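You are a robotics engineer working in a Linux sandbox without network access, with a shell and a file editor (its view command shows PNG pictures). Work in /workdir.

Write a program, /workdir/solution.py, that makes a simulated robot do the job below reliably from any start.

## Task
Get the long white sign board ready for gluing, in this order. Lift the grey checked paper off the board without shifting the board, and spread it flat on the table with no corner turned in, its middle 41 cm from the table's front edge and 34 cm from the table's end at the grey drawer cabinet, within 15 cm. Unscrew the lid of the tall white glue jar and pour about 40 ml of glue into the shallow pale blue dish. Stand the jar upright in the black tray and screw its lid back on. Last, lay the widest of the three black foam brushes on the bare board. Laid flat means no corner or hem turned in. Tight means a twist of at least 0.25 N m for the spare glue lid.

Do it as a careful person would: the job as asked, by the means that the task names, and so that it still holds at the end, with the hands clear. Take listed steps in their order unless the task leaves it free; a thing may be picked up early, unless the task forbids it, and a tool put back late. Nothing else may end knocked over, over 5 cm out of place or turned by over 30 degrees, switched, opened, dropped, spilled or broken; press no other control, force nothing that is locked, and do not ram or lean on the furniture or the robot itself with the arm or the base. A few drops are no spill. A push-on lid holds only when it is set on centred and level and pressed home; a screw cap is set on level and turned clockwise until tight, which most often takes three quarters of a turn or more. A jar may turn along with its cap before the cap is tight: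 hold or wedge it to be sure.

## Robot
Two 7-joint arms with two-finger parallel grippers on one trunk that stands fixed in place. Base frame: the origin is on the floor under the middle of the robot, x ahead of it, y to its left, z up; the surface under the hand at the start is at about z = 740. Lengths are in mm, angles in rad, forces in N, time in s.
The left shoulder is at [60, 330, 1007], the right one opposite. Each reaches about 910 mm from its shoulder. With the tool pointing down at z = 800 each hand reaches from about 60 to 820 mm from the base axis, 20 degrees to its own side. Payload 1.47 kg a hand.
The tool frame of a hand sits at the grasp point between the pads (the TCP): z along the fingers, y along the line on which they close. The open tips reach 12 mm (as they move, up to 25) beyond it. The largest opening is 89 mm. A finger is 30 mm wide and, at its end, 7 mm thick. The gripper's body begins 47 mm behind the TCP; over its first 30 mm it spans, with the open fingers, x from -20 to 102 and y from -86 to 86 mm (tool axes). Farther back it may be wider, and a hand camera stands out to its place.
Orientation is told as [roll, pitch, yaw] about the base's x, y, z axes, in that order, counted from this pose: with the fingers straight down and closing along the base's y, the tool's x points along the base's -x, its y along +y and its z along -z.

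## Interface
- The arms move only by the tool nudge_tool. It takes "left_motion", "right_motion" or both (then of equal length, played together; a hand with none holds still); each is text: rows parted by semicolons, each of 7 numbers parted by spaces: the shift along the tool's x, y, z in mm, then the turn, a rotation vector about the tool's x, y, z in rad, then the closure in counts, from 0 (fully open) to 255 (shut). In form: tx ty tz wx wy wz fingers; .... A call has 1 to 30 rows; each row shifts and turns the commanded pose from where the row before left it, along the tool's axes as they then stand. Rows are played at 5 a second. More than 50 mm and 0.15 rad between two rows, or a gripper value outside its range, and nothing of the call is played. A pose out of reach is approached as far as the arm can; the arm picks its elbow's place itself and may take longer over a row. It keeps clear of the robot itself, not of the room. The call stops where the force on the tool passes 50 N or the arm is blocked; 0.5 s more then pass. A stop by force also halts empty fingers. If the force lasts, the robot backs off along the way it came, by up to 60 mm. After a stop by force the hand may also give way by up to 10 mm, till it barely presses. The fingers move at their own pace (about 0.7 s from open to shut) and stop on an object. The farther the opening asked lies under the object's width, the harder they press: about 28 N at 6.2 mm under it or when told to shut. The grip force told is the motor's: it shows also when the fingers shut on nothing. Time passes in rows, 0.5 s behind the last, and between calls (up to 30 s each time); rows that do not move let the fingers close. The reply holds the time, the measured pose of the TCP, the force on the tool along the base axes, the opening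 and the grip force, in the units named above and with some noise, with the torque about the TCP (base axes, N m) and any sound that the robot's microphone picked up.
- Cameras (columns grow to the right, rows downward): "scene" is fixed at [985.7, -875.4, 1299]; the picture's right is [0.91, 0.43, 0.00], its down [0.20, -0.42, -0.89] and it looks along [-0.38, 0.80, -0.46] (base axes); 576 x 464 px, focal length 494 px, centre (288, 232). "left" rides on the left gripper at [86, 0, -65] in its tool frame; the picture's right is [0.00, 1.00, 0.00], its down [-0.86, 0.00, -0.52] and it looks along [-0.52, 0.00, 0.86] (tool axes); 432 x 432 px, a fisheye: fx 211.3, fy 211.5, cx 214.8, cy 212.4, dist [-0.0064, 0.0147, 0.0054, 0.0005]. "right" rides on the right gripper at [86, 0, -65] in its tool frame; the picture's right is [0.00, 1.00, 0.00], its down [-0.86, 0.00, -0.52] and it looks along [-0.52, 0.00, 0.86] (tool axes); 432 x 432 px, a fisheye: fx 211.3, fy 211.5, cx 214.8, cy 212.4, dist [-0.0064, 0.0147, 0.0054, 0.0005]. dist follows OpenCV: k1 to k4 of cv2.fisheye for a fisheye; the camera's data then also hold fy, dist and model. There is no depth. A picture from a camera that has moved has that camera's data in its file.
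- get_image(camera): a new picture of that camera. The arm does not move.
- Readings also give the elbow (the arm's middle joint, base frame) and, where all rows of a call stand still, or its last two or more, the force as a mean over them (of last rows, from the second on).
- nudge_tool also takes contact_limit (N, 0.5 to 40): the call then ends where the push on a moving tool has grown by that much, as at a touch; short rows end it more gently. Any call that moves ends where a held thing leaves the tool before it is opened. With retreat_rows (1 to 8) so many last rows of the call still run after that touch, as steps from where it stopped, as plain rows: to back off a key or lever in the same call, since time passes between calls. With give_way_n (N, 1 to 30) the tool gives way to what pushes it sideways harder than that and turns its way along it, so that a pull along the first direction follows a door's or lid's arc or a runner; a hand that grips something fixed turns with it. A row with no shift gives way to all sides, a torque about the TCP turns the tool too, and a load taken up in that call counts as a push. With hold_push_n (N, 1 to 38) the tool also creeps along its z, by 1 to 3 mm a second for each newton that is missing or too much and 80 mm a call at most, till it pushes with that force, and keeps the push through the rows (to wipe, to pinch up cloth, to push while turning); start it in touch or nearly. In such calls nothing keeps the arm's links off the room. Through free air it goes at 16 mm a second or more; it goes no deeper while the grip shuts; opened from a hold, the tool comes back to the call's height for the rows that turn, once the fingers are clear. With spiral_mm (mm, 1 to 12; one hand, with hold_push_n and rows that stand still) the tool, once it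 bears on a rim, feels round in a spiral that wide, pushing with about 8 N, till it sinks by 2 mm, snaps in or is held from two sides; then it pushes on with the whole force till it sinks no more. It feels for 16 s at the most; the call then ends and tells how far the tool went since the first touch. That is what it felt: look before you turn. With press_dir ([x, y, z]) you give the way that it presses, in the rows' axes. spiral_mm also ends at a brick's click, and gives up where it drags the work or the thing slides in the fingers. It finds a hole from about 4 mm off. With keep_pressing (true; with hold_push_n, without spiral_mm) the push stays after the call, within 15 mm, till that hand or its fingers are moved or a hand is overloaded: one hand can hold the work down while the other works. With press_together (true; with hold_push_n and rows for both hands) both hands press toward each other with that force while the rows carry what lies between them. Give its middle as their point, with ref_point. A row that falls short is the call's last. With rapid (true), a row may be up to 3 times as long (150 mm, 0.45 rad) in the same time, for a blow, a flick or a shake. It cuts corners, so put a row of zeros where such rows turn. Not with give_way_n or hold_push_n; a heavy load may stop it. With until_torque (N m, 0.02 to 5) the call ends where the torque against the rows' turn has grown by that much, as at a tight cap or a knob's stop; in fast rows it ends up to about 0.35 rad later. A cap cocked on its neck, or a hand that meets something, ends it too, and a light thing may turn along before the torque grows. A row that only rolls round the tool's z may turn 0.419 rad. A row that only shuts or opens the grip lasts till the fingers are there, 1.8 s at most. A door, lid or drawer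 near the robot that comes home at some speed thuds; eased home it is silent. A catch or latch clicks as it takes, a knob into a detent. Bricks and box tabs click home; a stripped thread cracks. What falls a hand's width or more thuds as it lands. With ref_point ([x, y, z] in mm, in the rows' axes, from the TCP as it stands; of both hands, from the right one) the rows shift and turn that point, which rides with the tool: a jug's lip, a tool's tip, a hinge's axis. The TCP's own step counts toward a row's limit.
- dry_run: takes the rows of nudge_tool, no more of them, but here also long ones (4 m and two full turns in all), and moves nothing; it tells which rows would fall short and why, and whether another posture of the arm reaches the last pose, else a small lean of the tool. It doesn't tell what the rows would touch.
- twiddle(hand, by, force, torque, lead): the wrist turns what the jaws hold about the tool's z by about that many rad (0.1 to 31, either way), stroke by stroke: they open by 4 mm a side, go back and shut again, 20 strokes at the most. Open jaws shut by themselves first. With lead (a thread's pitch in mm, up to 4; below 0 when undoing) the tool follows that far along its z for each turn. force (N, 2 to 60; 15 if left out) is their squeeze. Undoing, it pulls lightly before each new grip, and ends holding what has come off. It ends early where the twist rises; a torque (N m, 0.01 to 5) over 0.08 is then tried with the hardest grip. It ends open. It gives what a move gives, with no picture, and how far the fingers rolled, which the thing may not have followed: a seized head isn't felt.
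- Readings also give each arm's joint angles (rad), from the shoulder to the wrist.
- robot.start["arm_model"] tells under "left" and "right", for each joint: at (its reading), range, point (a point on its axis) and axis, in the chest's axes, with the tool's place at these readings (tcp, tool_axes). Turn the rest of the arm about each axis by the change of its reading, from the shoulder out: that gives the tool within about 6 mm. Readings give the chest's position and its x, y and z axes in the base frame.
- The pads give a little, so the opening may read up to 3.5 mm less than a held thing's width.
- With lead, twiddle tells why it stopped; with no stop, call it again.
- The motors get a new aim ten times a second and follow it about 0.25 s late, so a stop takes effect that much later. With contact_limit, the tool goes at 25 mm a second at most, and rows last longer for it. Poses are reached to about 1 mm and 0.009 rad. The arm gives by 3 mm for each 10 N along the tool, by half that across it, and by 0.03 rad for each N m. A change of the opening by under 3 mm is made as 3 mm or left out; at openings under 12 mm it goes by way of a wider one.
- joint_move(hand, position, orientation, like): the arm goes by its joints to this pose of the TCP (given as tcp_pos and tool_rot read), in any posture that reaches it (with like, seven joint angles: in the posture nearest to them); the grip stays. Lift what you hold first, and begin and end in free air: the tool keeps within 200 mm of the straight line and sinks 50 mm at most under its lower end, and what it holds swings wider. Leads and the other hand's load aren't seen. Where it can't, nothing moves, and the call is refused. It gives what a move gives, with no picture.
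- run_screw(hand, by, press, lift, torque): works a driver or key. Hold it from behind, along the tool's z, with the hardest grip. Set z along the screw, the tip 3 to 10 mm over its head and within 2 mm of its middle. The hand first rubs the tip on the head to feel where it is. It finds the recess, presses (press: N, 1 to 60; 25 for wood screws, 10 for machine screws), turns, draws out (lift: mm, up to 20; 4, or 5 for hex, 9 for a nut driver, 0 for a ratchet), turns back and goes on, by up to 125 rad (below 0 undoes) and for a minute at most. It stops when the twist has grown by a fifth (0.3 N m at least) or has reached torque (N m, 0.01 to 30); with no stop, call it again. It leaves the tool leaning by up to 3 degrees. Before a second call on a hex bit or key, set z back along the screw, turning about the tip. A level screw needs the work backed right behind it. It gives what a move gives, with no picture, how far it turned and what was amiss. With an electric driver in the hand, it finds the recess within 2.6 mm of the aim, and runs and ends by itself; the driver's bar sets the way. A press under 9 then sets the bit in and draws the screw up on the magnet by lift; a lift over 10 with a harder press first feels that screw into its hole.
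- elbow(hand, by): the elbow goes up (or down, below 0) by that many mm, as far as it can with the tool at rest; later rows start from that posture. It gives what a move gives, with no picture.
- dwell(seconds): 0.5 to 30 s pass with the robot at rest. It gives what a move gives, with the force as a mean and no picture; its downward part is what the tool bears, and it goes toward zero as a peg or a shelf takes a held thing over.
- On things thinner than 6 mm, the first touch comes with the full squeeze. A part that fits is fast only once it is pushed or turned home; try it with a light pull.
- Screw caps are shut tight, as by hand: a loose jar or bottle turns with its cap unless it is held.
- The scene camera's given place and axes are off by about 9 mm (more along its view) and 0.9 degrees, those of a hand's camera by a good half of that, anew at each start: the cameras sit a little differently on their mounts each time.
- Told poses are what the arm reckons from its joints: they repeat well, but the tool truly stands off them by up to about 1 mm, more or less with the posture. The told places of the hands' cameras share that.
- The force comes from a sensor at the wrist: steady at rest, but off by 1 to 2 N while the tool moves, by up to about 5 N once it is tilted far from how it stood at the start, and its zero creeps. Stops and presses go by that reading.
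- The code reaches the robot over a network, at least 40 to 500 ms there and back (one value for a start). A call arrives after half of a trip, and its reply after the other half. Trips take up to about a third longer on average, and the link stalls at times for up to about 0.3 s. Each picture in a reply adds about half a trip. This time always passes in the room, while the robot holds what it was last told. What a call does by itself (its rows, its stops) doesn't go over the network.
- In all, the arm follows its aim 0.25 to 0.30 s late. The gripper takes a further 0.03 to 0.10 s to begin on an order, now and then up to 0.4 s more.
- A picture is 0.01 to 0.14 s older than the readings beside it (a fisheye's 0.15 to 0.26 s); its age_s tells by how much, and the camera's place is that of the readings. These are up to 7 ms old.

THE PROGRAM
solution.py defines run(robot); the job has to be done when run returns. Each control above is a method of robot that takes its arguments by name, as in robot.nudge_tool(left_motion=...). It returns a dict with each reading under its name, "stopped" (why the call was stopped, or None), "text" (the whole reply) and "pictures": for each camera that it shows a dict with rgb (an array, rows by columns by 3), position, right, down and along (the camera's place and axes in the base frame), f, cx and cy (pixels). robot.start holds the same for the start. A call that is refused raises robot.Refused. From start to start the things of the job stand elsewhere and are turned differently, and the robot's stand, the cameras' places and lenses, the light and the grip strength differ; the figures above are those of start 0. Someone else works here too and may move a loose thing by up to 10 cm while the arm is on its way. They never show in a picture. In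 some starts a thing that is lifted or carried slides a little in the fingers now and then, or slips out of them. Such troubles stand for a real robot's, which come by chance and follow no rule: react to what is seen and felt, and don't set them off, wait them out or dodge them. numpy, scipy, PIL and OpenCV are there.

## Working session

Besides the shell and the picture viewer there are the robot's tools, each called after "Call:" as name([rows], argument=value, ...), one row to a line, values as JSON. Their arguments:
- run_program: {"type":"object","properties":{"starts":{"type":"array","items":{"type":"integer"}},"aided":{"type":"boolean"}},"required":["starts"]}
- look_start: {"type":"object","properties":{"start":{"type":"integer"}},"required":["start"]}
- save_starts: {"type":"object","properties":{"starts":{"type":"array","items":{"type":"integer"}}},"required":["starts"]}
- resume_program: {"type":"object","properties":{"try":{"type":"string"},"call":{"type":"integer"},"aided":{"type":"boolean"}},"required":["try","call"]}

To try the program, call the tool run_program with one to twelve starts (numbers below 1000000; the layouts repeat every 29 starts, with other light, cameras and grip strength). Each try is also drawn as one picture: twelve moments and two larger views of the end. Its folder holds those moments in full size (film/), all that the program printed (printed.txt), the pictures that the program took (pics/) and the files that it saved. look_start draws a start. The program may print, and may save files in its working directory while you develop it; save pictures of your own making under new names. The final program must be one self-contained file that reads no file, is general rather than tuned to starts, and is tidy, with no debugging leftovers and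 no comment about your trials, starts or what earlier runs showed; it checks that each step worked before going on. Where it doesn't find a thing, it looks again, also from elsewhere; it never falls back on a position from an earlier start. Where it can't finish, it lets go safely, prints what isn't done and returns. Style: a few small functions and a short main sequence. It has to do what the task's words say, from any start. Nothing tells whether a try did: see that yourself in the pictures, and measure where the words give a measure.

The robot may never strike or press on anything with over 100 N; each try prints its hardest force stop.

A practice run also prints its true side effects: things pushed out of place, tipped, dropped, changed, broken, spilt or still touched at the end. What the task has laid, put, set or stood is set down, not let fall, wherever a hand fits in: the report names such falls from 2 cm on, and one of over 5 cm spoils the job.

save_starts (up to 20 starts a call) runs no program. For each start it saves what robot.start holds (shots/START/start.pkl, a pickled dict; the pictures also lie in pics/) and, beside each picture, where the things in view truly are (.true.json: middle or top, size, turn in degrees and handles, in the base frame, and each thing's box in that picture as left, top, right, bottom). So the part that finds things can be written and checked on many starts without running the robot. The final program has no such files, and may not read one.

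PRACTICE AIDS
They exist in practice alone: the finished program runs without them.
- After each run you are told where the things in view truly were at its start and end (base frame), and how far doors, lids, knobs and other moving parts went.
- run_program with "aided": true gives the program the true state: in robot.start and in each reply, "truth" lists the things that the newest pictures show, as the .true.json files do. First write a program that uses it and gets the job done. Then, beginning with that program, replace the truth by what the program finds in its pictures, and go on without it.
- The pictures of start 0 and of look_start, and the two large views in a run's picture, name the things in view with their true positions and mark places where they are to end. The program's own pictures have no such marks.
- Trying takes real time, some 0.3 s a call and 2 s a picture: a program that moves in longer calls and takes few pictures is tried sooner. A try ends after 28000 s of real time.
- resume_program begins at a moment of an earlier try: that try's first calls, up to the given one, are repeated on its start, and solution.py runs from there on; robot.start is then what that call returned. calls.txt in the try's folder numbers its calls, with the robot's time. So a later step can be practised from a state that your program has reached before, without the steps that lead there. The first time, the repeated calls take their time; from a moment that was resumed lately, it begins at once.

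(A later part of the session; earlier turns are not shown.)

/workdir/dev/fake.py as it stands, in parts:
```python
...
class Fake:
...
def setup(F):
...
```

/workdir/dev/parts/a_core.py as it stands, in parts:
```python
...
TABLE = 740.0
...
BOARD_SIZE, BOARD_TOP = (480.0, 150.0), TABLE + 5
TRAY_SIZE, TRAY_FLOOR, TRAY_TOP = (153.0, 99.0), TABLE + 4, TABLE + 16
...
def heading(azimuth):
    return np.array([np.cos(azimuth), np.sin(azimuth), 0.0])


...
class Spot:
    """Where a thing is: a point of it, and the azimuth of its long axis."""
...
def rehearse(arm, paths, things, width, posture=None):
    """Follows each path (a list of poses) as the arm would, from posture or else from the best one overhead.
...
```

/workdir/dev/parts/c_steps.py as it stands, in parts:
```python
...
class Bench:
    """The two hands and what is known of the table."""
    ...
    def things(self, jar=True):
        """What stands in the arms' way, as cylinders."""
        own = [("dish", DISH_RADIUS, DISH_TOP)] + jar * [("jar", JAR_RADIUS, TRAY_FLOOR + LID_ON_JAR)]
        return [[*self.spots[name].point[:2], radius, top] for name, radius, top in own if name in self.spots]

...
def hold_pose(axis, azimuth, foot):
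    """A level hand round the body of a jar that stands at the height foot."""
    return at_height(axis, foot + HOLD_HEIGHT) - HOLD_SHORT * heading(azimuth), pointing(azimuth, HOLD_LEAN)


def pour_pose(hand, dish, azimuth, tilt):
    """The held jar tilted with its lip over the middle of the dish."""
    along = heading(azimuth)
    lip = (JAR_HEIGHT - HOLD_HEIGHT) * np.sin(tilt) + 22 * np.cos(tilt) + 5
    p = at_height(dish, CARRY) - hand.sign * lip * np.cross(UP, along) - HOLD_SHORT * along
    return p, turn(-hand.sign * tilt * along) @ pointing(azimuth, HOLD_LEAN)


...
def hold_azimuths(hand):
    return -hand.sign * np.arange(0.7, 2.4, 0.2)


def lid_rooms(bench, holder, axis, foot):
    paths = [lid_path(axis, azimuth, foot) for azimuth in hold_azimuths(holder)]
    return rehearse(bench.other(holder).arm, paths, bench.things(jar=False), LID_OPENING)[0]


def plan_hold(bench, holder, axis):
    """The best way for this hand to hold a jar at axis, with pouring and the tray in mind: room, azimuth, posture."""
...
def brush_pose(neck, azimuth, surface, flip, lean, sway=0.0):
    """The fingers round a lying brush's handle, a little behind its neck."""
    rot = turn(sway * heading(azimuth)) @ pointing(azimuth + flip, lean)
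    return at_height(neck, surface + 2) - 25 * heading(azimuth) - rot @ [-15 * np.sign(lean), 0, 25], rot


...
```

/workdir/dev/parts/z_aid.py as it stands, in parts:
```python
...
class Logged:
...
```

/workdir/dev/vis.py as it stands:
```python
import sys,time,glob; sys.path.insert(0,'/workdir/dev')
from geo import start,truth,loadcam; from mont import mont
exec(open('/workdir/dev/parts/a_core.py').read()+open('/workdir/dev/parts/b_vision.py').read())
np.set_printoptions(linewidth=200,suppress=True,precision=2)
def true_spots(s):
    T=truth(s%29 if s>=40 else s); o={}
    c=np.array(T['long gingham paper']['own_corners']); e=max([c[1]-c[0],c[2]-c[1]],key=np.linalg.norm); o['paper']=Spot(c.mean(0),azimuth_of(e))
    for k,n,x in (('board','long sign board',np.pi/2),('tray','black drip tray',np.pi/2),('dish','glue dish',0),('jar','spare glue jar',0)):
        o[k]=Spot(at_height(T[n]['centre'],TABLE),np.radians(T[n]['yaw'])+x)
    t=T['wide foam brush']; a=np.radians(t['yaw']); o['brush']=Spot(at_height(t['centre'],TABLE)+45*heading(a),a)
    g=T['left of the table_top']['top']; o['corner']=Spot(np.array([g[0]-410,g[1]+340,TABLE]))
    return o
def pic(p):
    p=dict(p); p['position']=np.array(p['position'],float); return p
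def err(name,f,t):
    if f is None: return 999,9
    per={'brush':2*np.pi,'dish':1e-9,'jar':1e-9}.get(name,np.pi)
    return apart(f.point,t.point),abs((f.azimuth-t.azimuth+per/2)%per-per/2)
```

```bash
cd /workdir; cat dev/parts/z_aid.py; cat dev/fake.py; cat dev/parts/x_pour.py dev/parts/model0.py
```

```text
WATCHED = ("long gingham paper", "long sign board", "spare glue jar", "spare glue lid", "glue dish", "black drip tray", "wide foam brush")


class Logged:
    def __init__(s, robot):
        s.r = robot; s.start = robot.start; s.Refused = robot.Refused; s.now = 0.0; s.n = 0; s.last = {}; s.truth = {}
    def tell(s, *names):
        for n in names:
            t = s.truth.get(n, {}); print('      true', n, t.get('centre'), t.get('yaw'), t.get('tilt'), t.get('foot_top_z'))
    def miss(s, name, spot):
        if spot is None: return name + ':NONE'
        t = s.truth.get(dict(paper=WATCHED[0], board=WATCHED[1], jar=WATCHED[3], mouth=WATCHED[2], dish=WATCHED[4], tray=WATCHED[5], brush=WATCHED[6]).get(name))
        if t is None: return '%s@(%.0f %.0f)' % (name, *spot.point[:2])
        c = np.array(t['centre']) + (45 * heading(np.radians(t['yaw'])) if name == 'brush' else 0)
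        return '%s(%+.1f %+.1f)' % (name, *(spot.point - c)[:2])
    def __getattr__(s, name):
        f = getattr(s.r, name)
        def call(**kw):
            reply = f(**kw); s.n += 1; s.now = reply.get('time_s', s.now)
            st = reply.get('stopped')
            if st and 'changed by as much' not in st: print('   call', s.n, name, 'STOP', st[:200])
            for k, v in reply.items():
                if 'sound' in k or 'hear' in k or 'micro' in k: print('   call', s.n, k, v)
            for t in (reply.get('truth') or []) if 'left_tcp_pos' in reply else []:
                if t['name'] in WATCHED and 'centre' in t:
                    s.truth[t['name']] = t
                    c = np.array(t['centre']); now = [c]
                    for side in ('left', 'right'):
                        rot = Rotation.from_euler("xyz", reply[side + "_tool_rot"]).as_matrix() @ STRAIGHT_DOWN
                        now.append((c - reply[side + '_tcp_pos']) @ rot)
                    old = s.last.get(t['name']); s.last[t['name']] = now
                    if old is not None and min(np.linalg.norm(a - b) for a, b in zip(old, now)) > (25 if 'paper' in t['name'] else 2.5):
                        k = 1 + (np.linalg.norm(now[2]) < np.linalg.norm(now[1]))
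                        print('   call %d %s MOVED %s' % (s.n, name, t['name']), old[0], '->', c, 'tilt', t.get('tilt'), 'in hand', np.round(old[k], 0), '->', np.round(now[k], 0))
            return reply
        return call
SKIP=()
import sys,time,io,contextlib; sys.path.insert(0,'/workdir/dev')
from geo import start,truth
import vis
exec(open('/workdir/solution.py').read())
np.set_printoptions(linewidth=200,suppress=True,precision=2)
class Refused(Exception): pass
CLUT=[(643,-439,75,36),(737,-430,40,119),(818,-412,55,115),(1025,155,42,92),(910,-440,48,45)]
class Fake:
    Refused=Refused
    def __init__(s,n,rng=None):
        s.start=start(n); s.W={k:Spot(v.point.copy(),v.azimuth) for k,v in vis.true_spots(n).items()}; s.W['mouth']=s.W['jar']
        off=s.W['corner'].point-[225,510,740]; s.clut=np.array([[x+off[0],y+off[1],r,740+h] for x,y,r,h in CLUT])
        s.A={k:Kinematics(s.start,k) for k in('left','right')}; s.q={k:np.array(s.start[k+'_joint angles']) for k in s.A}
        s.w={k:89. for k in s.A}; s.held={k:None for k in s.A}; s.t=0; s.lid=6.2; s.lidoff=False; s.tilt=0; s.mz=0; s.gap=99; s.fz=0; s.rng=rng; s.moved=set(); s.calls=0
    def fk(s,k):
        p,r,j,_=s.A[k].forward(s.q[k][None]); return p[0],r[0],j
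    def reply(s,stopped=None):
        o={'stopped':stopped,'time_s':s.t}; s.calls+=1
        for k in s.A:
            p,r,_=s.fk(k); o.update({k+'_tcp_pos':p,k+'_tool_rot':Rotation.from_matrix(r@STRAIGHT_DOWN).as_euler('xyz'),k+'_joint angles':s.q[k],k+'_width':s.w[k],
                k+'_ft_force':[0,0,-4. if s.held[k]=='lid' and s.lid>0 else 0],k+'_moment':[0,0,0.5 if s.held[k]=='lid' and s.lid>=6.2 else 0]})
        return o
    def mover(s,k,p):
        if s.rng is None: return
        for name in ('jar','brush','dish','tray'):
            need={'dish':s.held[k]=='jar' and s.lidoff and s.tilt<0.5,'tray':s.held[k]=='jar' and s.tilt>1}.get(name,not any(s.held.values()) and s.tilt==0 if name=='jar' else s.tilt>1 and not any(s.held.values()))
            if name not in s.moved and need and apart(p,s.W[name].point)<200 and p[2]<1000:
                s.moved.add(name)
                if s.rng.random()<0.5:
                    for _ in range(30):
                        c=s.W[name].point+s.rng.uniform(40,100)*heading(s.rng.uniform(0,6.3)); R=dict(jar=30,brush=70,dish=53,tray=80)
                        if c[0]>s.W['corner'].point[0]+R[name]*.7 and all(apart(c,s.W[o].point)>R[name]+R[o] for o in R if o!=name) and all(apart(c,t)>t[2]+R[name] for t in s.clut) and not on_board(c,s.W['board'],-R[name]):
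                            print('   ** moved',name,s.W[name].point,c); s.W[name].point=c; break
    def nudge_tool(s,left_motion=None,right_motion=None,**o):
        k='left' if left_motion else 'right'; p,r,_=s.fk(k); s.t+=0.8
        for row in (left_motion or right_motion).split(';'):
            v=np.array(row.split(),float); assert np.linalg.norm(v[:3])<=50 and np.linalg.norm(v[3:6])<=(0.419 if abs(v[3])+abs(v[4])<1e-6 else 0.15),v
            s.t+=0.2; p2,r2=p+r@v[:3],r@turn(v[3:6]); h=s.held[k]; stop=None
            floor={'jar':(744 if apart(p2,s.W['tray'].point)<60 else 740)+59,'shut':740+LID_GRIP,'lid':744+LID_GRIP+3 if s.lidoff and apart(p2,s.W['jar'].point)<9 else 0}.get(h,740+24*-r2[2,2])
            if 'contact_limit' in o and p2[2]<floor and v[:3]@r.T@UP<0: p2[2]=floor; stop='changed by as much'
            p,r=p2,r2; q,j,ok=s.A[k].solve(s.q[k][None],p[None],r[None],12); s.q[k]=q[0]
            s.gap=min(s.gap,clearance(p[None],r[None],j,s.w[k],s.clut)[0]); s.mover(k,p)
            w=np.interp(v[6],[0,50,100,150,200,230,255],[88.8,72,54.1,36.8,18.9,9.9,0])
            if h=='lid' and not s.lidoff:
                s.lid+=v[5]
                if s.lid>=6.2: s.lid=6.2; stop='torque' if 'until_torque' in o else None
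                if s.lid<=0 and p[2]>740+LID_GRIP+15: s.lidoff=True; s.lid=0
            if h=='lid' and not s.lidoff and apart(p,s.W['jar'].point)>12 or h=='lid' and s.lid>5 and p[2]>744+LID_GRIP+12: s.held[k]=h='shut'
            if h=='jar': s.tilt=max(s.tilt,np.arccos(np.clip(r[2,0]/.985,-1,1))); s.W['jar'].point=at_height(p+10*heading(azimuth_of(r[:,2])),740)
            if h=='shut': s.W['jar'].point=at_height(p,740)
            if h in('paper','brush'): s.W[h].point=at_height(p+r@s.rel[0],740); s.W[h].azimuth=azimuth_of(r@s.rel[1])
            size={'jar':55,'lid':50,'shut':50,'paper':1.6,'brush':10}
            if h and w>size[h]:
                if h=='lid' and s.lidoff and apart(p,s.W['jar'].point)<9: s.lidoff=False
                s.held[k]=h=None
            if not h:
                c='jar' if apart(p,s.W['jar'].point)<20 and r[2,2]>-.3 and p[2]<820 else 'lid' if apart(p,s.W['jar'].point)<8 and p[2]<865 else 'brush' if apart(p,s.W['brush'].point)<50 and p[2]<790 else 'paper' if apart(p,s.W['paper'].point)<160 and p[2]<790 else None
                if c and w<size[c]:
                    s.held[k]=h=c
                    if c in s.W: s.rel=((s.W[c].point-p)@r,heading(s.W[c].azimuth)@r)
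            s.w[k]=size[h] if h else w
            if stop: return s.reply(stop)
        return s.reply()
    def joint_move(s,hand,position,orientation,like):
        r=Rotation.from_euler('xyz',orientation).as_matrix()@STRAIGHT_DOWN; q,j,ok=s.A[hand].solve(np.array([like]),np.array([position]),r[None],40)
        if not ok[0]: raise Refused('no way')
        s.q[hand]=q[0]; s.t+=3; s.mover(hand,np.array(position)); return s.reply()
    def dwell(s,seconds): s.t+=seconds; return s.reply()
def setup(F):
    for name in FINDERS: FINDERS[name]=(lambda name:lambda pics,near=None:(SCORES.append(1),Spot(F.W[name].point.copy(),F.W[name].azimuth))[1])(name)
    Bench.look=lambda b,h:None
    globals()['glue_in_dish']=lambda p,d:max(0,100-np.interp(np.degrees(F.tilt),JAR_TILTS,JAR_KEEPS))
    def free(b,near,gap):
        def box(p,sp,size): return np.linalg.norm((np.abs((turn(-sp.azimuth*UP)@(p-sp.point))[:2])-np.array(size)/2).clip(0))
        for radius,az in itertools.product((50,90,130,180),np.arange(12)*np.pi/6):
            p=at_height(near,TABLE)+radius*heading(az); W=F.W
            if min(box(p,W['tray'],TRAY_SIZE),box(p,W['paper'],PAPER_SIZE),box(p,W['board'],BOARD_SIZE),box(p,W['brush'],(200,50)),apart(p,W['dish'].point)-53,p[0]-W['corner'].point[0],*[apart(p,c)-c[2] for c in F.clut])>gap: yield p
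    Bench.free_places=free
if __name__=='__main__':
    seed=int(sys.argv[1]); ns=[int(a) for a in sys.argv[2:]] or range(29)
    for n in ns:
        F=Fake(n,np.random.default_rng(seed*100+n) if seed else None); setup(F); t0=time.time(); buf=io.StringIO()
        with contextlib.redirect_stdout(buf): run(F)
        L=buf.getvalue().splitlines()
        if len(ns)==1: print('\n'.join(L))
        print(n,'t%.0f calls %d cpu%.0f gap%.0f'%(F.t,F.calls,time.time()-t0,F.gap),*[l.split(None,2)[2][:150] for l in L if any(w in l for w in('TROUBLE','hold plan','** moved'))],*[l for l in L if 'Not done' in l or 'not clear' in l],sep=' | ',flush=True)

def run(robot):
    robot = Logged(robot); robot.start = {**robot.start, **MODEL, **robot.dwell(seconds=0.5)}
    b = Bench(robot); holder, turner = b.hands; holder.opening = turner.opening = SHUT
    dish = np.array([480., -60, 740]); azimuth = azimuth_of(holder.rot[:, 2])
    for degrees in STEPS:
        holder.move(pour_pose(holder, dish, azimuth, np.radians(degrees)), swing=0.06)
        robot.dwell(seconds=2); turner.look()
    holder.move(pour_pose(holder, dish, azimuth, 0.9), swing=0.1); robot.dwell(seconds=3); turner.look()
    side = dish + [0, 150, 0]
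    holder.move(pour_pose(holder, side, azimuth, 0.9), step=15)
    holder.move(pour_pose(holder, side, azimuth, 2.0), swing=0.06); robot.dwell(seconds=8)
    holder.move(pour_pose(holder, side, azimuth, 0.9), swing=0.1)

MODEL={'arm_model': {'left': {'at': [0.49969, -0.04416, 0.05323, 1.95058, 0.00262, 1.23552, -2.58989], 'range': [[-3.05433, 3.05433], [-2.02458, 2.05949], [-3.05433, 3.05433], [-0.05236, 3.15905], [-3.05433, 3.05433], [-1.65806, 3.10669], [-3.05433, 3.05433]], 'point': [[60.0, 330.0, 0.0], [60.0, 330.0, 0.0], [48.6, 336.2, 292.7], [93.3, 308.7, 295.0], [390.3, 125.6, 255.4], [390.3, 125.6, 255.4], [455.0, 85.7, 158.4]], 'axis': [[0.0, 0.0, -1.0], [0.4791, 0.8778, 0.0], [0.0387, -0.0211, -0.999], [0.525, 0.8511, 0.0023], [-0.804, 0.4951, 0.3293], [0.5243, 0.8516, -0.0001], [0.0003, 0.0, 1.0]], 'slides': [False, False, False, False, False, False, False], 'tcp': [454.9, 85.7, 8.6], 'tool_axes': [[-1.0, 0.0002, 0.0003], [0.0002, 1.0, 0.0], [-0.0003, 0.0, -1.0]]}, 'right': {'at': [-1.19101, -0.48154, 0.76986, 2.05076, 0.32934, 1.45578, 2.62044], 'range': [[-3.05433, 3.05433], [-2.02458, 2.05949], [-3.05433, 3.05433], [-0.05236, 3.15905], [-3.05433, 3.05433], [-1.65806, 3.10669], [-3.05433, 3.05433]], 'point': [[60.0, -330.0, 0.0], [60.0, -330.0, 0.0], [9.7, -204.0, 259.7], [56.0, -221.4, 277.1], [371.0, -373.0, 310.8], [371.0, -373.0, 310.8], [436.9, -410.9, 213.8]], 'axis': [[0.0, 0.0, 1.0], [0.9287, 0.3707, 0.0], [-0.1717, 0.4301, 0.8863], [0.4381, 0.8391, -0.3224], [0.8619, -0.494, -0.1143], [0.4971, 0.8677, -0.0012], [-0.0002, -0.0013, -1.0]], 'slides': [False, False, False, False, False, False, False], 'tcp': [436.9, -411.1, 64.0], 'tool_axes': [[-1.0, -0.0009, 0.0002], [-0.0009, 1.0, -0.0013], [-0.0002, -0.0013, -1.0]]}}, 'chest position': [0.2, 0.1, 1007.0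]}
```

```bash
cd /workdir/dev; (OMP_NUM_THREADS=1 timeout 560 python3 fake.py 0 > /tmp/f0.txt 2>&1 &  OMP_NUM_THREADS=1 timeout 560 python3 fake.py 1 > /tmp/f1.txt 2>&1; wait); cat /tmp/f0.txt | cut -c1-260; echo; cat /tmp/f1.txt | cut -c1-260
```

```text
0 | t301 calls 134 cpu6 gap45 | hold plan left 0.6 -1.3 [ 1.36  0.52 -0.46  1.82  2.55  0.71 -2.5 ] [0. 0. 0.]
1 | t305 calls 136 cpu4 gap88 | hold plan right 0.56 1.5 [-1.45 -0.26  1.03  2.63  1.3   1.81 -2.6 ] [0. 0. 0.]
2 | t94 calls 39 cpu117 gap99 | TROUBLE take_jar no hand gets at the jar | TROUBLE take_jar no hand gets at the jar | TROUBLE take_jar no hand gets at the jar | TROUBLE take_jar no hand gets at the jar | TROUBLE take_jar no hand gets at the jar | TROUBLE take_
3 | t306 calls 136 cpu5 gap68 | hold plan left 0.76 -1.7 [ 1.34  0.02 -0.58  2.47  1.99  1.07 -2.54] [0. 0. 0.]
4 | t301 calls 136 cpu6 gap87 | hold plan right 0.6 1.5 [-1.32  0.22  1.    2.35  1.14  1.46 -2.44] [0. 0. 0.]
5 | t304 calls 136 cpu4 gap99 | hold plan left 0.87 -1.3 [ 1.27  0.36 -0.47  2.06  2.44  0.83 -2.53] [0. 0. 0.]
6 | t306 calls 135 cpu4 gap88 | hold plan right 0.85 1.1 [-0.88 -0.69  1.04  2.88  2.19  1.54 -2.3 ] [0. 0. 0.]
7 | t307 calls 135 cpu4 gap88 | hold plan right 0.87 1.5 [ 1.13  0.18 -0.54  2.3   2.05  1.09 -2.48] [0. 0. 0.]
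8 | t307 calls 135 cpu4 gap92 | hold plan left 0.61 -1.5 [ 1.61  0.62 -0.47  1.68  2.6   0.64 -2.47] [0. 0. 0.]
9 | t300 calls 135 cpu4 gap99 | hold plan right 0.52 0.7 [-0.98 -0.63  1.08  2.83  2.42  1.25 -2.31] [0. 0. 0.]
10 | t327 calls 144 cpu14 gap99 | hold plan left 0.4 -1.3 [ 1.48  0.23 -0.47  2.19  2.69  0.73 -2.74] [-90.   0.   0.]
11 | t95 calls 38 cpu127 gap99 | TROUBLE take_jar no hand gets at the jar | TROUBLE take_jar no hand gets at the jar | TROUBLE take_jar no hand gets at the jar | TROUBLE take_jar no hand gets at the jar | TROUBLE take_jar no hand gets at the jar | TROUBLE take
12 | t308 calls 136 cpu4 gap97 | hold plan left 0.45 -1.5 [ 1.68  0.72 -0.48  1.52  2.68  0.54 -2.46] [0. 0. 0.]
13 | t308 calls 137 cpu5 gap84 | hold plan left 0.87 -1.3 [-0.38 -0.71  1.06  2.88  2.41  1.31 -2.27] [0. 0. 0.]
14 | t305 calls 135 cpu4 gap99 | hold plan left 0.7 -1.3 [-0.7  -0.68  1.04  2.87  2.18  1.54 -2.3 ] [0. 0. 0.]
15 | t301 calls 134 cpu4 gap99 | hold plan left 0.51 -1.5 [ 1.54  0.13 -0.49  2.33  2.5   0.82 -2.68] [0. 0. 0.]
16 | t306 calls 137 cpu7 gap99 | hold plan left 0.54 -1.5 [ 1.59  0.39 -0.47  2.    2.58  0.74 -2.59] [0. 0. 0.] | TROUBLE move_brush no arm has a clear way there | TROUBLE move_brush no arm has a clear way there | TROUBLE move_brush no arm has a clear way the
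17 | t304 calls 134 cpu4 gap86 | hold plan left 0.78 -1.5 [ 1.31  0.75 -0.45  1.49  2.31  0.79 -2.24] [0. 0. 0.]
18 | t308 calls 136 cpu5 gap86 | hold plan left 0.87 -1.5 [ 1.41  0.94 -0.46  1.18  2.37  0.61 -2.14] [0. 0. 0.]
19 | t309 calls 137 cpu6 gap98 | hold plan left 0.59 -1.5 [ 1.44  0.47 -0.46  1.9   2.43  0.81 -2.46] [0. 0. 0.]
20 | t310 calls 136 cpu4 gap32 | hold plan left 0.72 -1.5 [-0.25 -0.6   1.08  2.82  2.37  1.29 -2.33] [0. 0. 0.]
21 | t328 calls 146 cpu5 gap79 | hold plan left 0.43 -2.1 [ 0.72  0.95 -0.43  1.17  1.69  1.71 -2.08] [50.  0.  0.]
22 | t304 calls 134 cpu4 gap42 | hold plan left 0.58 -1.5 [ 1.23  0.72 -0.45  1.55  2.25  0.87 -2.23] [0. 0. 0.]
23 | t300 calls 135 cpu4 gap74 | hold plan right 0.46 0.7 [-0.77 -0.87  1.02  3.    2.5   1.27 -2.17] [0. 0. 0.]
24 | t303 calls 134 cpu4 gap96 | hold plan left 0.52 -1.3 [ 1.29  0.46 -0.46  1.92  2.48  0.78 -2.5 ] [0. 0. 0.]
25 | t305 calls 136 cpu4 gap90 | hold plan left 0.49 -1.5 [ 1.21 -0.13 -0.59  2.6   2.02  0.98 -2.6 ] [0. 0. 0.]
26 | t305 calls 135 cpu4 gap99 | hold plan left 0.41 -1.5 [ 1.59 -0.   -0.5   2.46  2.56  0.79 -2.78] [0. 0. 0.]
27 | t305 calls 136 cpu4 gap67 | hold plan left 0.58 -1.3 [-0.55 -0.84  0.97  3.    2.23  1.57 -2.23] [0. 0. 0.]
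28 | t305 calls 135 cpu4 gap99 | hold plan left 0.4 -1.3 [ 1.28  0.38 -0.47  2.02  2.45  0.81 -2.53] [0. 0. 0.]

0 | t313 calls 139 cpu4 gap79 | hold plan left 0.6 -1.3 [ 1.36  0.52 -0.46  1.82  2.55  0.71 -2.5 ] [0. 0. 0.] | tray [342. -48. 740.] [ 307.17 -135.97  740.  ] | TROUBLE stand_jar the tray has been moved | brush [ 464.8  -467.09  740.  ] [ 442.92 -370.66  740
1 | t316 calls 141 cpu4 gap76 | hold plan right 0.56 1.5 [-1.45 -0.26  1.03  2.63  1.3   1.81 -2.6 ] [0. 0. 0.] | dish [ 480. -110.  740.] [ 531.41 -136.11  740.  ] | TROUBLE pour the dish has been moved | brush [ 275.98 -532.36  740.  ] [ 342.97 -519.19  740.
2 | t94 calls 39 cpu97 gap99 | TROUBLE take_jar no hand gets at the jar | jar [ 410. -292.  740.] [ 483.87 -293.93  740.  ] | TROUBLE take_jar no hand gets at the jar | TROUBLE take_jar no hand gets at the jar | TROUBLE take_jar no hand gets at the jar | TROUB
3 | t315 calls 140 cpu4 gap68 | hold plan left 0.76 -1.7 [ 1.34  0.02 -0.58  2.47  1.99  1.07 -2.54] [0. 0. 0.] | jar [ 309. -142.  740.] [331.   -93.28 740.  ] | TROUBLE take_jar the jar is not where it was | hold plan left 0.74 -1.3 [-0.34 -0.54  1.19  2.73 
4 | t313 calls 141 cpu4 gap87 | hold plan right 0.6 1.5 [-1.32  0.22  1.    2.35  1.14  1.46 -2.44] [0. 0. 0.] | tray [ 314. -246.  740.] [ 395.77 -209.72  740.  ] | TROUBLE stand_jar the tray has been moved
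5 | t315 calls 141 cpu4 gap99 | hold plan left 0.87 -1.3 [ 1.27  0.36 -0.47  2.06  2.44  0.83 -2.53] [0. 0. 0.] | tray [ 357. -175.  740.] [ 396.44 -209.45  740.  ] | TROUBLE stand_jar the tray has been moved
6 | t330 calls 145 cpu4 gap88 | hold plan right 0.85 1.1 [-0.88 -0.69  1.04  2.88  2.19  1.54 -2.3 ] [0. 0. 0.] | dish [480. 240. 740.] [542.77 315.08 740.  ] | TROUBLE pour the dish has been moved | tray [336. 237. 740.] [313.34 283.25 740.  ] | TROUBLE stand
7 | t329 calls 145 cpu5 gap88 | hold plan right 0.87 1.5 [ 1.13  0.18 -0.54  2.3   2.05  1.09 -2.48] [0. 0. 0.] | dish [480. 340. 740.] [474.17 270.08 740.  ] | TROUBLE pour the dish has been moved | tray [310. 205. 740.] [299.94 159.67 740.  ] | TROUBLE stand
8 | t318 calls 140 cpu6 gap92 | hold plan left 0.61 -1.5 [ 1.61  0.62 -0.47  1.68  2.6   0.64 -2.47] [0. 0. 0.] | tray [ 368. -260.  740.] [ 323.88 -253.79  740.  ] | TROUBLE stand_jar the tray has been moved
9 | t300 calls 135 cpu4 gap99 | hold plan right 0.52 0.7 [-0.98 -0.63  1.08  2.83  2.42  1.25 -2.31] [0. 0. 0.] | brush [ 399.14 -191.28  740.  ] [ 471.69 -190.33  740.  ]
10 | t327 calls 144 cpu17 gap99 | hold plan left 0.4 -1.3 [ 1.48  0.23 -0.47  2.19  2.69  0.73 -2.74] [-90.   0.   0.]
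11 | t95 calls 38 cpu128 gap99 | TROUBLE take_jar no hand gets at the jar | jar [ 440. -385.  740.] [ 389.89 -387.31  740.  ] | TROUBLE take_jar no hand gets at the jar | TROUBLE take_jar no hand gets at the jar | TROUBLE take_jar no hand gets at the jar | TRO
12 | t352 calls 158 cpu10 gap90 | hold plan left 0.45 -1.5 [ 1.68  0.72 -0.48  1.52  2.68  0.54 -2.46] [0. 0. 0.] | jar [ 248. -442.  740.] [ 276.45 -528.07  740.  ] | TROUBLE take_jar the jar is not where it was | hold plan left 0.86 -1.5 [ 1.55  0.93 -0.47  
13 | t335 calls 148 cpu5 gap84 | hold plan left 0.87 -1.3 [-0.38 -0.71  1.06  2.88  2.41  1.31 -2.27] [0. 0. 0.] | jar [336. -31. 740.] [366.03   7.79 740.  ] | TROUBLE take_jar the jar is not where it was | hold plan left 0.87 -1.3 [-0.61 -0.68  1.05  2.87  2
14 | t316 calls 140 cpu4 gap99 | hold plan left 0.7 -1.3 [-0.7  -0.68  1.04  2.87  2.18  1.54 -2.3 ] [0. 0. 0.] | dish [480. -10. 740.] [461.98 -73.5  740.  ] | TROUBLE pour the dish has been moved
15 | t301 calls 134 cpu5 gap99 | hold plan left 0.51 -1.5 [ 1.54  0.13 -0.49  2.33  2.5   0.82 -2.68] [0. 0. 0.]
16 | t365 calls 162 cpu9 gap99 | hold plan left 0.54 -1.5 [ 1.59  0.39 -0.47  2.    2.58  0.74 -2.59] [0. 0. 0.] | jar [ 289. -322.  740.] [ 260.04 -258.15  740.  ] | TROUBLE take_jar the jar is not where it was | hold plan left 0.77 -1.5 [ 1.51  0.24 -0.48  2
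17 | t316 calls 139 cpu4 gap86 | hold plan left 0.78 -1.5 [ 1.31  0.75 -0.45  1.49  2.31  0.79 -2.24] [0. 0. 0.] | dish [480. -60. 740.] [430.87  -1.69 740.  ] | TROUBLE pour the dish has been moved | brush [ 443.5  -217.97  740.  ] [ 473.26 -244.9   740.  ]
18 | t319 calls 141 cpu5 gap86 | hold plan left 0.87 -1.5 [ 1.41  0.94 -0.46  1.18  2.37  0.61 -2.14] [0. 0. 0.] | tray [ 317. -193.  740.] [ 287.07 -120.88  740.  ] | TROUBLE stand_jar the tray has been moved
19 | t309 calls 137 cpu4 gap59 | hold plan left 0.59 -1.5 [ 1.44  0.47 -0.46  1.9   2.43  0.81 -2.46] [0. 0. 0.] | brush [ 430.7  -407.11  740.  ] [ 515.13 -394.31  740.  ]
20 | t321 calls 141 cpu5 gap32 | hold plan left 0.72 -1.5 [-0.25 -0.6   1.08  2.82  2.37  1.29 -2.33] [0. 0. 0.] | dish [ 480. -110.  740.] [ 449.27 -155.69  740.  ] | TROUBLE pour the dish has been moved
21 | t350 calls 156 cpu6 gap79 | hold plan left 0.43 -2.1 [ 0.72  0.95 -0.43  1.17  1.69  1.71 -2.08] [50.  0.  0.] | dish [480. -60. 740.] [429.2  -16.82 740.  ] | TROUBLE pour the dish has been moved | tray [ 286. -116.  740.] [ 294.17 -156.99  740.  ] | TRO
22 | t316 calls 139 cpu5 gap42 | hold plan left 0.58 -1.5 [ 1.23  0.72 -0.45  1.55  2.25  0.87 -2.23] [0. 0. 0.] | dish [480. -60. 740.] [495.63   0.67 740.  ] | TROUBLE pour the dish has been moved
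23 | t323 calls 145 cpu5 gap74 | hold plan right 0.46 0.7 [-0.77 -0.87  1.02  3.    2.5   1.27 -2.17] [0. 0. 0.] | dish [480. -60. 740.] [501.18 -11.17 740.  ] | TROUBLE pour the dish has been moved | tray [324. -31. 740.] [348.72 -81.91 740.  ] | TROUBLE stan
24 | t303 calls 134 cpu4 gap96 | hold plan left 0.52 -1.3 [ 1.29  0.46 -0.46  1.92  2.48  0.78 -2.5 ] [0. 0. 0.]
25 | t329 calls 146 cpu4 gap90 | hold plan left 0.49 -1.5 [ 1.21 -0.13 -0.59  2.6   2.02  0.98 -2.6 ] [0. 0. 0.] | dish [ 480. -110.  740.] [506.97 -52.61 740.  ] | TROUBLE pour the dish has been moved | tray [ 272. -265.  740.] [ 292.77 -349.29  740.  ] | TRO
26 | t344 calls 154 cpu7 gap96 | hold plan left 0.41 -1.5 [ 1.59 -0.   -0.5   2.46  2.56  0.79 -2.78] [0. 0. 0.] | jar [ 255. -200.  740.] [ 343.25 -160.95  740.  ] | TROUBLE take_jar the jar is not where it was | hold plan left 0.68 -1.3 [-0.55 -0.28  1.34  2
27 | t352 calls 156 cpu6 gap51 | jar [339.  34. 740.] [322.71  83.99 740.  ] | hold plan left 0.58 -1.3 [-0.55 -0.84  0.97  3.    2.23  1.57 -2.23] [0. 0. 0.] | TROUBLE take_jar the jar is not where it was | hold plan left 0.5 -1.3 [-0.9  -0.73  0.98  2.92  1.
28 | t317 calls 140 cpu5 gap99 | hold plan left 0.4 -1.3 [ 1.28  0.38 -0.47  2.02  2.45  0.81 -2.53] [0. 0. 0.] | dish [480. -10. 740.] [533.59 -88.72 740.  ] | TROUBLE pour the dish has been moved | brush [ 248.74 -449.63  740.  ] [ 343.19 -420.99  740.  ]
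```

```bash
cd /workdir/dev; cat > dbg1.py <<'EOF'
from fake import *
for n in [int(a) for a in sys.argv[1:]]:
    F=Fake(n); setup(F); b=Bench(Logged(F)); b.spots={k:Spot(v.point.copy(),v.azimuth) for k,v in F.W.items()}
    print(n,{k:v.point[:2].round() for k,v in b.spots.items() if k in('corner','jar','dish','tray','brush','board')})
    for h in b.hands:
        az=hold_azimuths(h); print(h.side,az)
        jar,dish,tray=(b.spots[k].point for k in('jar','dish','tray'))
        th=b.things(jar=False)
        print(' take ',rehearse(h.arm,[[hold_pose(jar,a,TABLE)] for a in az],th,56)[0])
        print(' lid  ',lid_rooms(b,h,jar,TABLE))
        print(' pour ',rehearse(h.arm,[[pour_pose(h,dish,a,t) for t in (0,1.7)] for a in az],th,56)[0])
        print(' stand',rehearse(h.arm,[[hold_pose(tray,a,TRAY_FLOOR)] for a in az],th,56)[0])
        print(' lid  ',lid_rooms(b,h,tray,TRAY_FLOOR))
        print(' plan',plan_hold(b,h,jar))
EOF
OMP_NUM_THREADS=1 python3 dbg1.py 2 11 10 28; cat /tmp/f0.txt | sed -n 17p | cut -c1-600
```

```text
2 {'board': array([841., -45.]), 'tray': array([286.,  18.]), 'dish': array([480.,  40.]), 'jar': array([ 410., -292.]), 'brush': array([ 438., -401.]), 'corner': array([225., 610.])}
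left [-0.7 -0.9 -1.1 -1.3 -1.5 -1.7 -1.9 -2.1 -2.3]
 take  [-2.37 -9.   -9.    0.81  1.    1.    1.    1.    0.56]
 lid   [1.   1.   1.   1.   1.   1.   1.   1.   0.44]
 pour  [-9.    0.79  0.74  0.87  0.87  0.87  0.87  0.87  0.87]
 stand [-9.   -9.   -0.97  0.13  0.42  0.42  0.7   1.    1.  ]
 lid   [ 1.    1.    1.    0.73  0.13 -9.   -9.   -9.   -9.  ]
 plan (np.float64(0.1399994101768235), np.float64(-1.2999999999999998), array([ 1.41,  0.46, -0.46,  1.91,  2.61,  0.7 , -2.57]))
right [0.7 0.9 1.1 1.3 1.5 1.7 1.9 2.1 2.3]
 take  [0.11 0.1  0.74 1.   1.   1.   1.   1.   1.  ]
 lid   [-9. -9. -9. -9. -9. -9. -9. -9. -9.]
 pour  [-9.    0.3   0.79  0.87  0.87  0.87  0.87  0.87  0.87]
 stand [-3.01 -9.   -9.    0.45  0.7   0.66  0.55  1.    1.  ]
 lid   [ 1.    1.    1.    0.88  0.27 -9.   -9.   -9.   -9.  ]
 plan (np.float64(-9.0), np.float64(1.4999999999999998), array([-0.52,  0.09, -0.08,  2.37,  1.04,  1.75, -2.56]))
11 {'board': array([ 865., -192.]), 'tray': array([288.,  -5.]), 'dish': array([480., -60.]), 'jar': array([ 440., -385.]), 'brush': array([ 425., -292.]), 'corner': array([225., 510.])}
left [-0.7 -0.9 -1.1 -1.3 -1.5 -1.7 -1.9 -2.1 -2.3]
 take  [-1.74 -9.   -9.    0.77  1.    1.    0.59 -9.   -9.  ]
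 lid   [1. 1. 1. 1. 1. 1. 1. 1. 1.]
 pour  [-9.    0.27  0.8   0.87  0.87  0.87  0.87  0.87  0.87]
 stand [-9.   -9.   -9.    0.23  0.62  0.6   0.62  1.    1.  ]
 lid   [ 1.    1.    1.    0.85  0.24 -9.   -9.   -9.   -9.  ]
 plan (np.float64(0.2406350698860751), np.float64(-1.2999999999999998), array([ 1.39,  0.77, -0.47,  1.44,  2.57,  0.57, -2.36]))
right [0.7 0.9 1.1 1.3 1.5 1.7 1.9 2.1 2.3]
 take  [0.24 0.85 1.   1.   1.   1.   1.   1.   1.  ]
 lid   [-9. -9. -9. -9. -9. -9. -9. -9. -9.]
 pour  [-9.    0.87  0.73  0.87  0.87  0.87  0.87  0.87  0.87]
 stand [-9.   -9.   -9.    0.18  0.54  0.54  0.66  1.    0.98]
 lid   [ 1.    1.    1.    0.8   0.19 -9.   -9.   -9.   -9.  ]
 plan (np.float64(-9.0), np.float64(1.4999999999999998), array([-0.73,  0.32, -0.02,  2.06,  0.94,  1.88, -2.54]))
10 {'board': array([ 848., -149.]), 'tray': array([307., -19.]), 'dish': array([480., -60.]), 'jar': array([ 447., -239.]), 'brush': array([ 327., -485.]), 'corner': array([225., 510.])}
left [-0.7 -0.9 -1.1 -1.3 -1.5 -1.7 -1.9 -2.1 -2.3]
 take  [-9.   -9.    0.27  0.71 -0.17 -0.55 -0.44  0.18  0.64]
 lid   [ 1.    1.    1.    1.    1.    1.    1.    0.63 -9.  ]
 pour  [-9.    0.27  0.8   0.87  0.87  0.87  0.87  0.87  0.87]
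 stand [-9.   -9.   -9.    0.61  0.79  0.46  0.68  1.    1.  ]
 lid   [ 1.    1.    1.    1.    0.42 -9.   -9.   -9.   -9.  ]
 plan (np.float64(0.33669714314161053), np.float64(-1.2999999999999998), array([ 1.3 ,  0.39, -0.47,  2.01,  2.48,  0.8 , -2.54]))
right [0.7 0.9 1.1 1.3 1.5 1.7 1.9 2.1 2.3]
 take  [0.45 0.3  0.42 0.92 1.   1.   1.   1.   1.  ]
 lid   [ 0.74  0.74  0.74  0.74  0.64  0.1  -9.   -9.   -9.  ]
 pour  [-9.    0.87  0.73  0.87  0.87  0.87  0.87  0.87  0.87]
 stand [-9.   -9.   -0.38  0.23  0.56  0.32  0.78  1.    1.  ]
 lid   [ 1.    1.    1.    0.88  0.27 -9.   -9.   -9.   -9.  ]
 plan (np.float64(0.29048410086825804), np.float64(0.7), array([-1.09, -0.89,  0.94,  3.04,  2.24,  1.57, -2.2 ]))
28 {'board': array([881., -26.]), 'tray': array([312., -36.]), 'dish': array([480., -10.]), 'jar': array([ 455., -228.]), 'brush': array([ 249., -450.]), 'corner': array([225., 560.])}
left [-0.7 -0.9 -1.1 -1.3 -1.5 -1.7 -1.9 -2.1 -2.3]
 take  [-9.   -9.    0.36  1.    0.79  0.59  0.87  1.    0.62]
 lid   [ 1.    1.    1.    1.    1.    1.    1.    0.56 -9.  ]
 pour  [-9.    0.37  0.77  0.87  0.87  0.87  0.87  0.87  0.87]
 stand [-9.   -9.   -9.    0.79  0.95  0.54  0.69  1.    1.  ]
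 lid   [ 1.    1.    1.    1.    0.54 -9.   -9.   -9.   -9.  ]
 plan (np.float64(0.40252635705070505), np.float64(-1.2999999999999998), array([ 1.28,  0.38, -0.47,  2.02,  2.45,  0.81, -2.53]))
right [0.7 0.9 1.1 1.3 1.5 1.7 1.9 2.1 2.3]
 take  [0.52 0.34 0.37 0.89 1.   1.   0.99 1.   1.  ]
 lid   [ 1.    1.    1.    1.    0.7   0.12 -9.   -9.   -9.  ]
 pour  [-9.    0.53  0.76  0.87  0.87  0.87  0.87  0.87  0.87]
 stand [-9.   -9.   -1.09  0.2   0.46  0.28  0.86  1.    1.  ]
 lid   [ 1.    1.    1.    0.87  0.27 -9.   -9.   -9.   -9.  ]
 plan (np.float64(0.30421973777228645), np.float64(0.7), array([-1.05, -0.87,  0.97,  3.02,  2.29,  1.51, -2.2 ]))
16 | t306 calls 137 cpu7 gap99 | hold plan left 0.54 -1.5 [ 1.59  0.39 -0.47  2.    2.58  0.74 -2.59] [0. 0. 0.] | TROUBLE move_brush no arm has a clear way there | TROUBLE move_brush no arm has a clear way there | TROUBLE move_brush no arm has a clear way there | TROUBLE move_brush no arm has a clear way there | TROUBLE move_brush no arm has a clear way there | TROUBLE move_brush no arm has a clear way there | Not done (no arm has a clear way there): lay the brush on the board.
```

```bash
cd /workdir/dev; cat > dbg2.py <<'EOF'
from fake import *
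for n in [int(a) for a in sys.argv[1:]] or range(29):
    F=Fake(n); setup(F); b=Bench(Logged(F)); b.spots={k:Spot(v.point.copy(),v.azimuth) for k,v in F.W.items()}
    b.spots['jar']=b.spots['tray']; brush,board=b.spots['brush'],b.spots['board']
    print(n,{k:(v.point[:2].round(),round(v.azimuth,2)) for k,v in b.spots.items() if k in('tray','brush','board')})
    if len(sys.argv)==1: continue
    for h in b.hands:
        for lean in (0,.3,.55):
            print(h.side,lean,'take',rehearse(h.arm,[[brush_pose(brush.point,brush.azimuth,TABLE,f,lean)] for f in (0,np.pi)],b.things(),36)[0],
              'lay',rehearse(h.arm,[[brush_pose(board.point+(al+18)*heading(board.azimuth+w),board.azimuth+w,BOARD_TOP,f,lean)] for f in (0,np.pi) for w in (0,np.pi) for al in (-120,0,120)],b.things(),36)[0])
EOF
OMP_NUM_THREADS=1 python3 dbg2.py 16; OMP_NUM_THREADS=1 python3 dbg2.py
```

```text
16 {'board': (array([852., -47.]), np.float64(4.71)), 'tray': (array([ 287., -149.]), np.float64(3.35)), 'brush': (array([ 422., -303.]), np.float64(-2.84))}
left 0 take [-9. -9.] lay [-9. -9. -9. -9. -9. -9. -9. -9. -9. -9. -9. -9.]
left 0.3 take [-9.    0.64] lay [-9. -9. -9. -9. -9. -9. -9. -9. -9. -9. -9. -9.]
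left 0.55 take [-9.   0.9] lay [-9. -9. -9. -9. -9. -9. -9. -9. -9. -9. -9. -9.]
right 0 take [0.43 1.  ] lay [-9. -9. -9. -9. -9. -9. -9. -9. -9. -9. -9. -9.]
right 0.3 take [0.31 1.  ] lay [-9. -9. -9. -9. -9. -9. -9. -9. -9. -9. -9. -9.]
right 0.55 take [0.36 0.82] lay [-9. -9. -9. -9. -9. -9. -9. -9. -9. -9. -9. -9.]
0 {'board': (array([ 822., -104.]), np.float64(0.17)), 'tray': (array([342., -48.]), np.float64(1.26)), 'brush': (array([ 465., -467.]), np.float64(0.31))}
1 {'board': (array([ 919., -167.]), np.float64(3.18)), 'tray': (array([ 262., -322.]), np.float64(1.54)), 'brush': (array([ 276., -532.]), np.float64(-2.93))}
2 {'board': (array([841., -45.]), np.float64(-0.4)), 'tray': (array([286.,  18.]), np.float64(1.62)), 'brush': (array([ 438., -401.]), np.float64(1.75))}
3 {'board': (array([ 929., -285.]), np.float64(3.3)), 'tray': (array([ 310., -272.]), np.float64(1.57)), 'brush': (array([ 410., -428.]), np.float64(-1.24))}
4 {'board': (array([ 836., -133.]), np.float64(-0.49)), 'tray': (array([ 314., -246.]), np.float64(4.52)), 'brush': (array([ 421., -413.]), np.float64(1.87))}
5 {'board': (array([ 872., -232.]), np.float64(3.18)), 'tray': (array([ 357., -175.]), np.float64(1.61)), 'brush': (array([ 438., -439.]), np.float64(-0.4))}
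6 {'board': (array([917., 188.]), np.float64(0.09)), 'tray': (array([336., 237.]), np.float64(1.47)), 'brush': (array([320., -21.]), np.float64(-2.64))}
7 {'board': (array([937., 331.]), np.float64(-0.07)), 'tray': (array([310., 205.]), np.float64(4.69)), 'brush': (array([317., -22.]), np.float64(-2.97))}
8 {'board': (array([ 874., -218.]), np.float64(0.28)), 'tray': (array([ 368., -260.]), np.float64(4.57)), 'brush': (array([ 360., -468.]), np.float64(-1.85))}
9 {'board': (array([ 856., -113.]), np.float64(3.25)), 'tray': (array([342., -62.]), np.float64(2.98)), 'brush': (array([ 399., -191.]), np.float64(1.95))}
10 {'board': (array([ 848., -149.]), np.float64(-0.07)), 'tray': (array([307., -19.]), np.float64(-1.57)), 'brush': (array([ 327., -485.]), np.float64(-0.91))}
11 {'board': (array([ 865., -192.]), np.float64(-0.16)), 'tray': (array([288.,  -5.]), np.float64(-0.72)), 'brush': (array([ 425., -292.]), np.float64(-2.62))}
12 {'board': (array([ 903., -234.]), np.float64(0.02)), 'tray': (array([ 305., -187.]), np.float64(0.33)), 'brush': (array([ 307., -289.]), np.float64(3.07))}
13 {'board': (array([ 912., -165.]), np.float64(3.46)), 'tray': (array([ 409., -330.]), np.float64(1.43)), 'brush': (array([ 341., -515.]), np.float64(-0.21))}
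14 {'board': (array([872., -37.]), np.float64(0.35)), 'tray': (array([ 270., -203.]), np.float64(1.48)), 'brush': (array([ 291., -523.]), np.float64(0.77))}
15 {'board': (array([ 854., -148.]), np.float64(-0.09)), 'tray': (array([328., -12.]), np.float64(3.18)), 'brush': (array([ 407., -304.]), np.float64(0.94))}
16 {'board': (array([852., -47.]), np.float64(4.71)), 'tray': (array([ 287., -149.]), np.float64(3.35)), 'brush': (array([ 422., -303.]), np.float64(-2.84))}
17 {'board': (array([ 920., -192.]), np.float64(-0.03)), 'tray': (array([ 289., -150.]), np.float64(3.11)), 'brush': (array([ 444., -218.]), np.float64(-1.05))}
18 {'board': (array([ 876., -198.]), np.float64(-0.24)), 'tray': (array([ 317., -193.]), np.float64(-0.8)), 'brush': (array([ 350., -340.]), np.float64(0.66))}
19 {'board': (array([ 901., -179.]), np.float64(3.19)), 'tray': (array([346., -30.]), np.float64(3.09)), 'brush': (array([ 431., -407.]), np.float64(-1.99))}
20 {'board': (array([ 842., -106.]), np.float64(1.34)), 'tray': (array([ 443., -379.]), np.float64(4.4)), 'brush': (array([ 225., -404.]), np.float64(2.51))}
21 {'board': (array([859., -78.]), np.float64(-0.09)), 'tray': (array([ 286., -116.]), np.float64(0.75)), 'brush': (array([ 361., -309.]), np.float64(2.78))}
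22 {'board': (array([ 833., -189.]), np.float64(-0.1)), 'tray': (array([ 277., -247.]), np.float64(4.71)), 'brush': (array([ 470., -427.]), np.float64(-0.28))}
23 {'board': (array([ 792., -232.]), np.float64(0.05)), 'tray': (array([324., -31.]), np.float64(-0.75)), 'brush': (array([ 343., -404.]), np.float64(-0.87))}
24 {'board': (array([ 952., -124.]), np.float64(0.35)), 'tray': (array([304., -93.]), np.float64(4.22)), 'brush': (array([ 422., -408.]), np.float64(2.6))}
25 {'board': (array([ 876., -155.]), np.float64(3.56)), 'tray': (array([ 272., -265.]), np.float64(1.71)), 'brush': (array([ 426., -568.]), np.float64(2.51))}
26 {'board': (array([881., -79.]), np.float64(3.16)), 'tray': (array([336.,  42.]), np.float64(4.66)), 'brush': (array([ 409., -339.]), np.float64(1.55))}
27 {'board': (array([ 888., -144.]), np.float64(-0.07)), 'tray': (array([ 448., -266.]), np.float64(4.42)), 'brush': (array([ 342., -390.]), np.float64(1.82))}
28 {'board': (array([881., -26.]), np.float64(0.07)), 'tray': (array([312., -36.]), np.float64(3.25)), 'brush': (array([ 249., -450.]), np.float64(2.34))}
```

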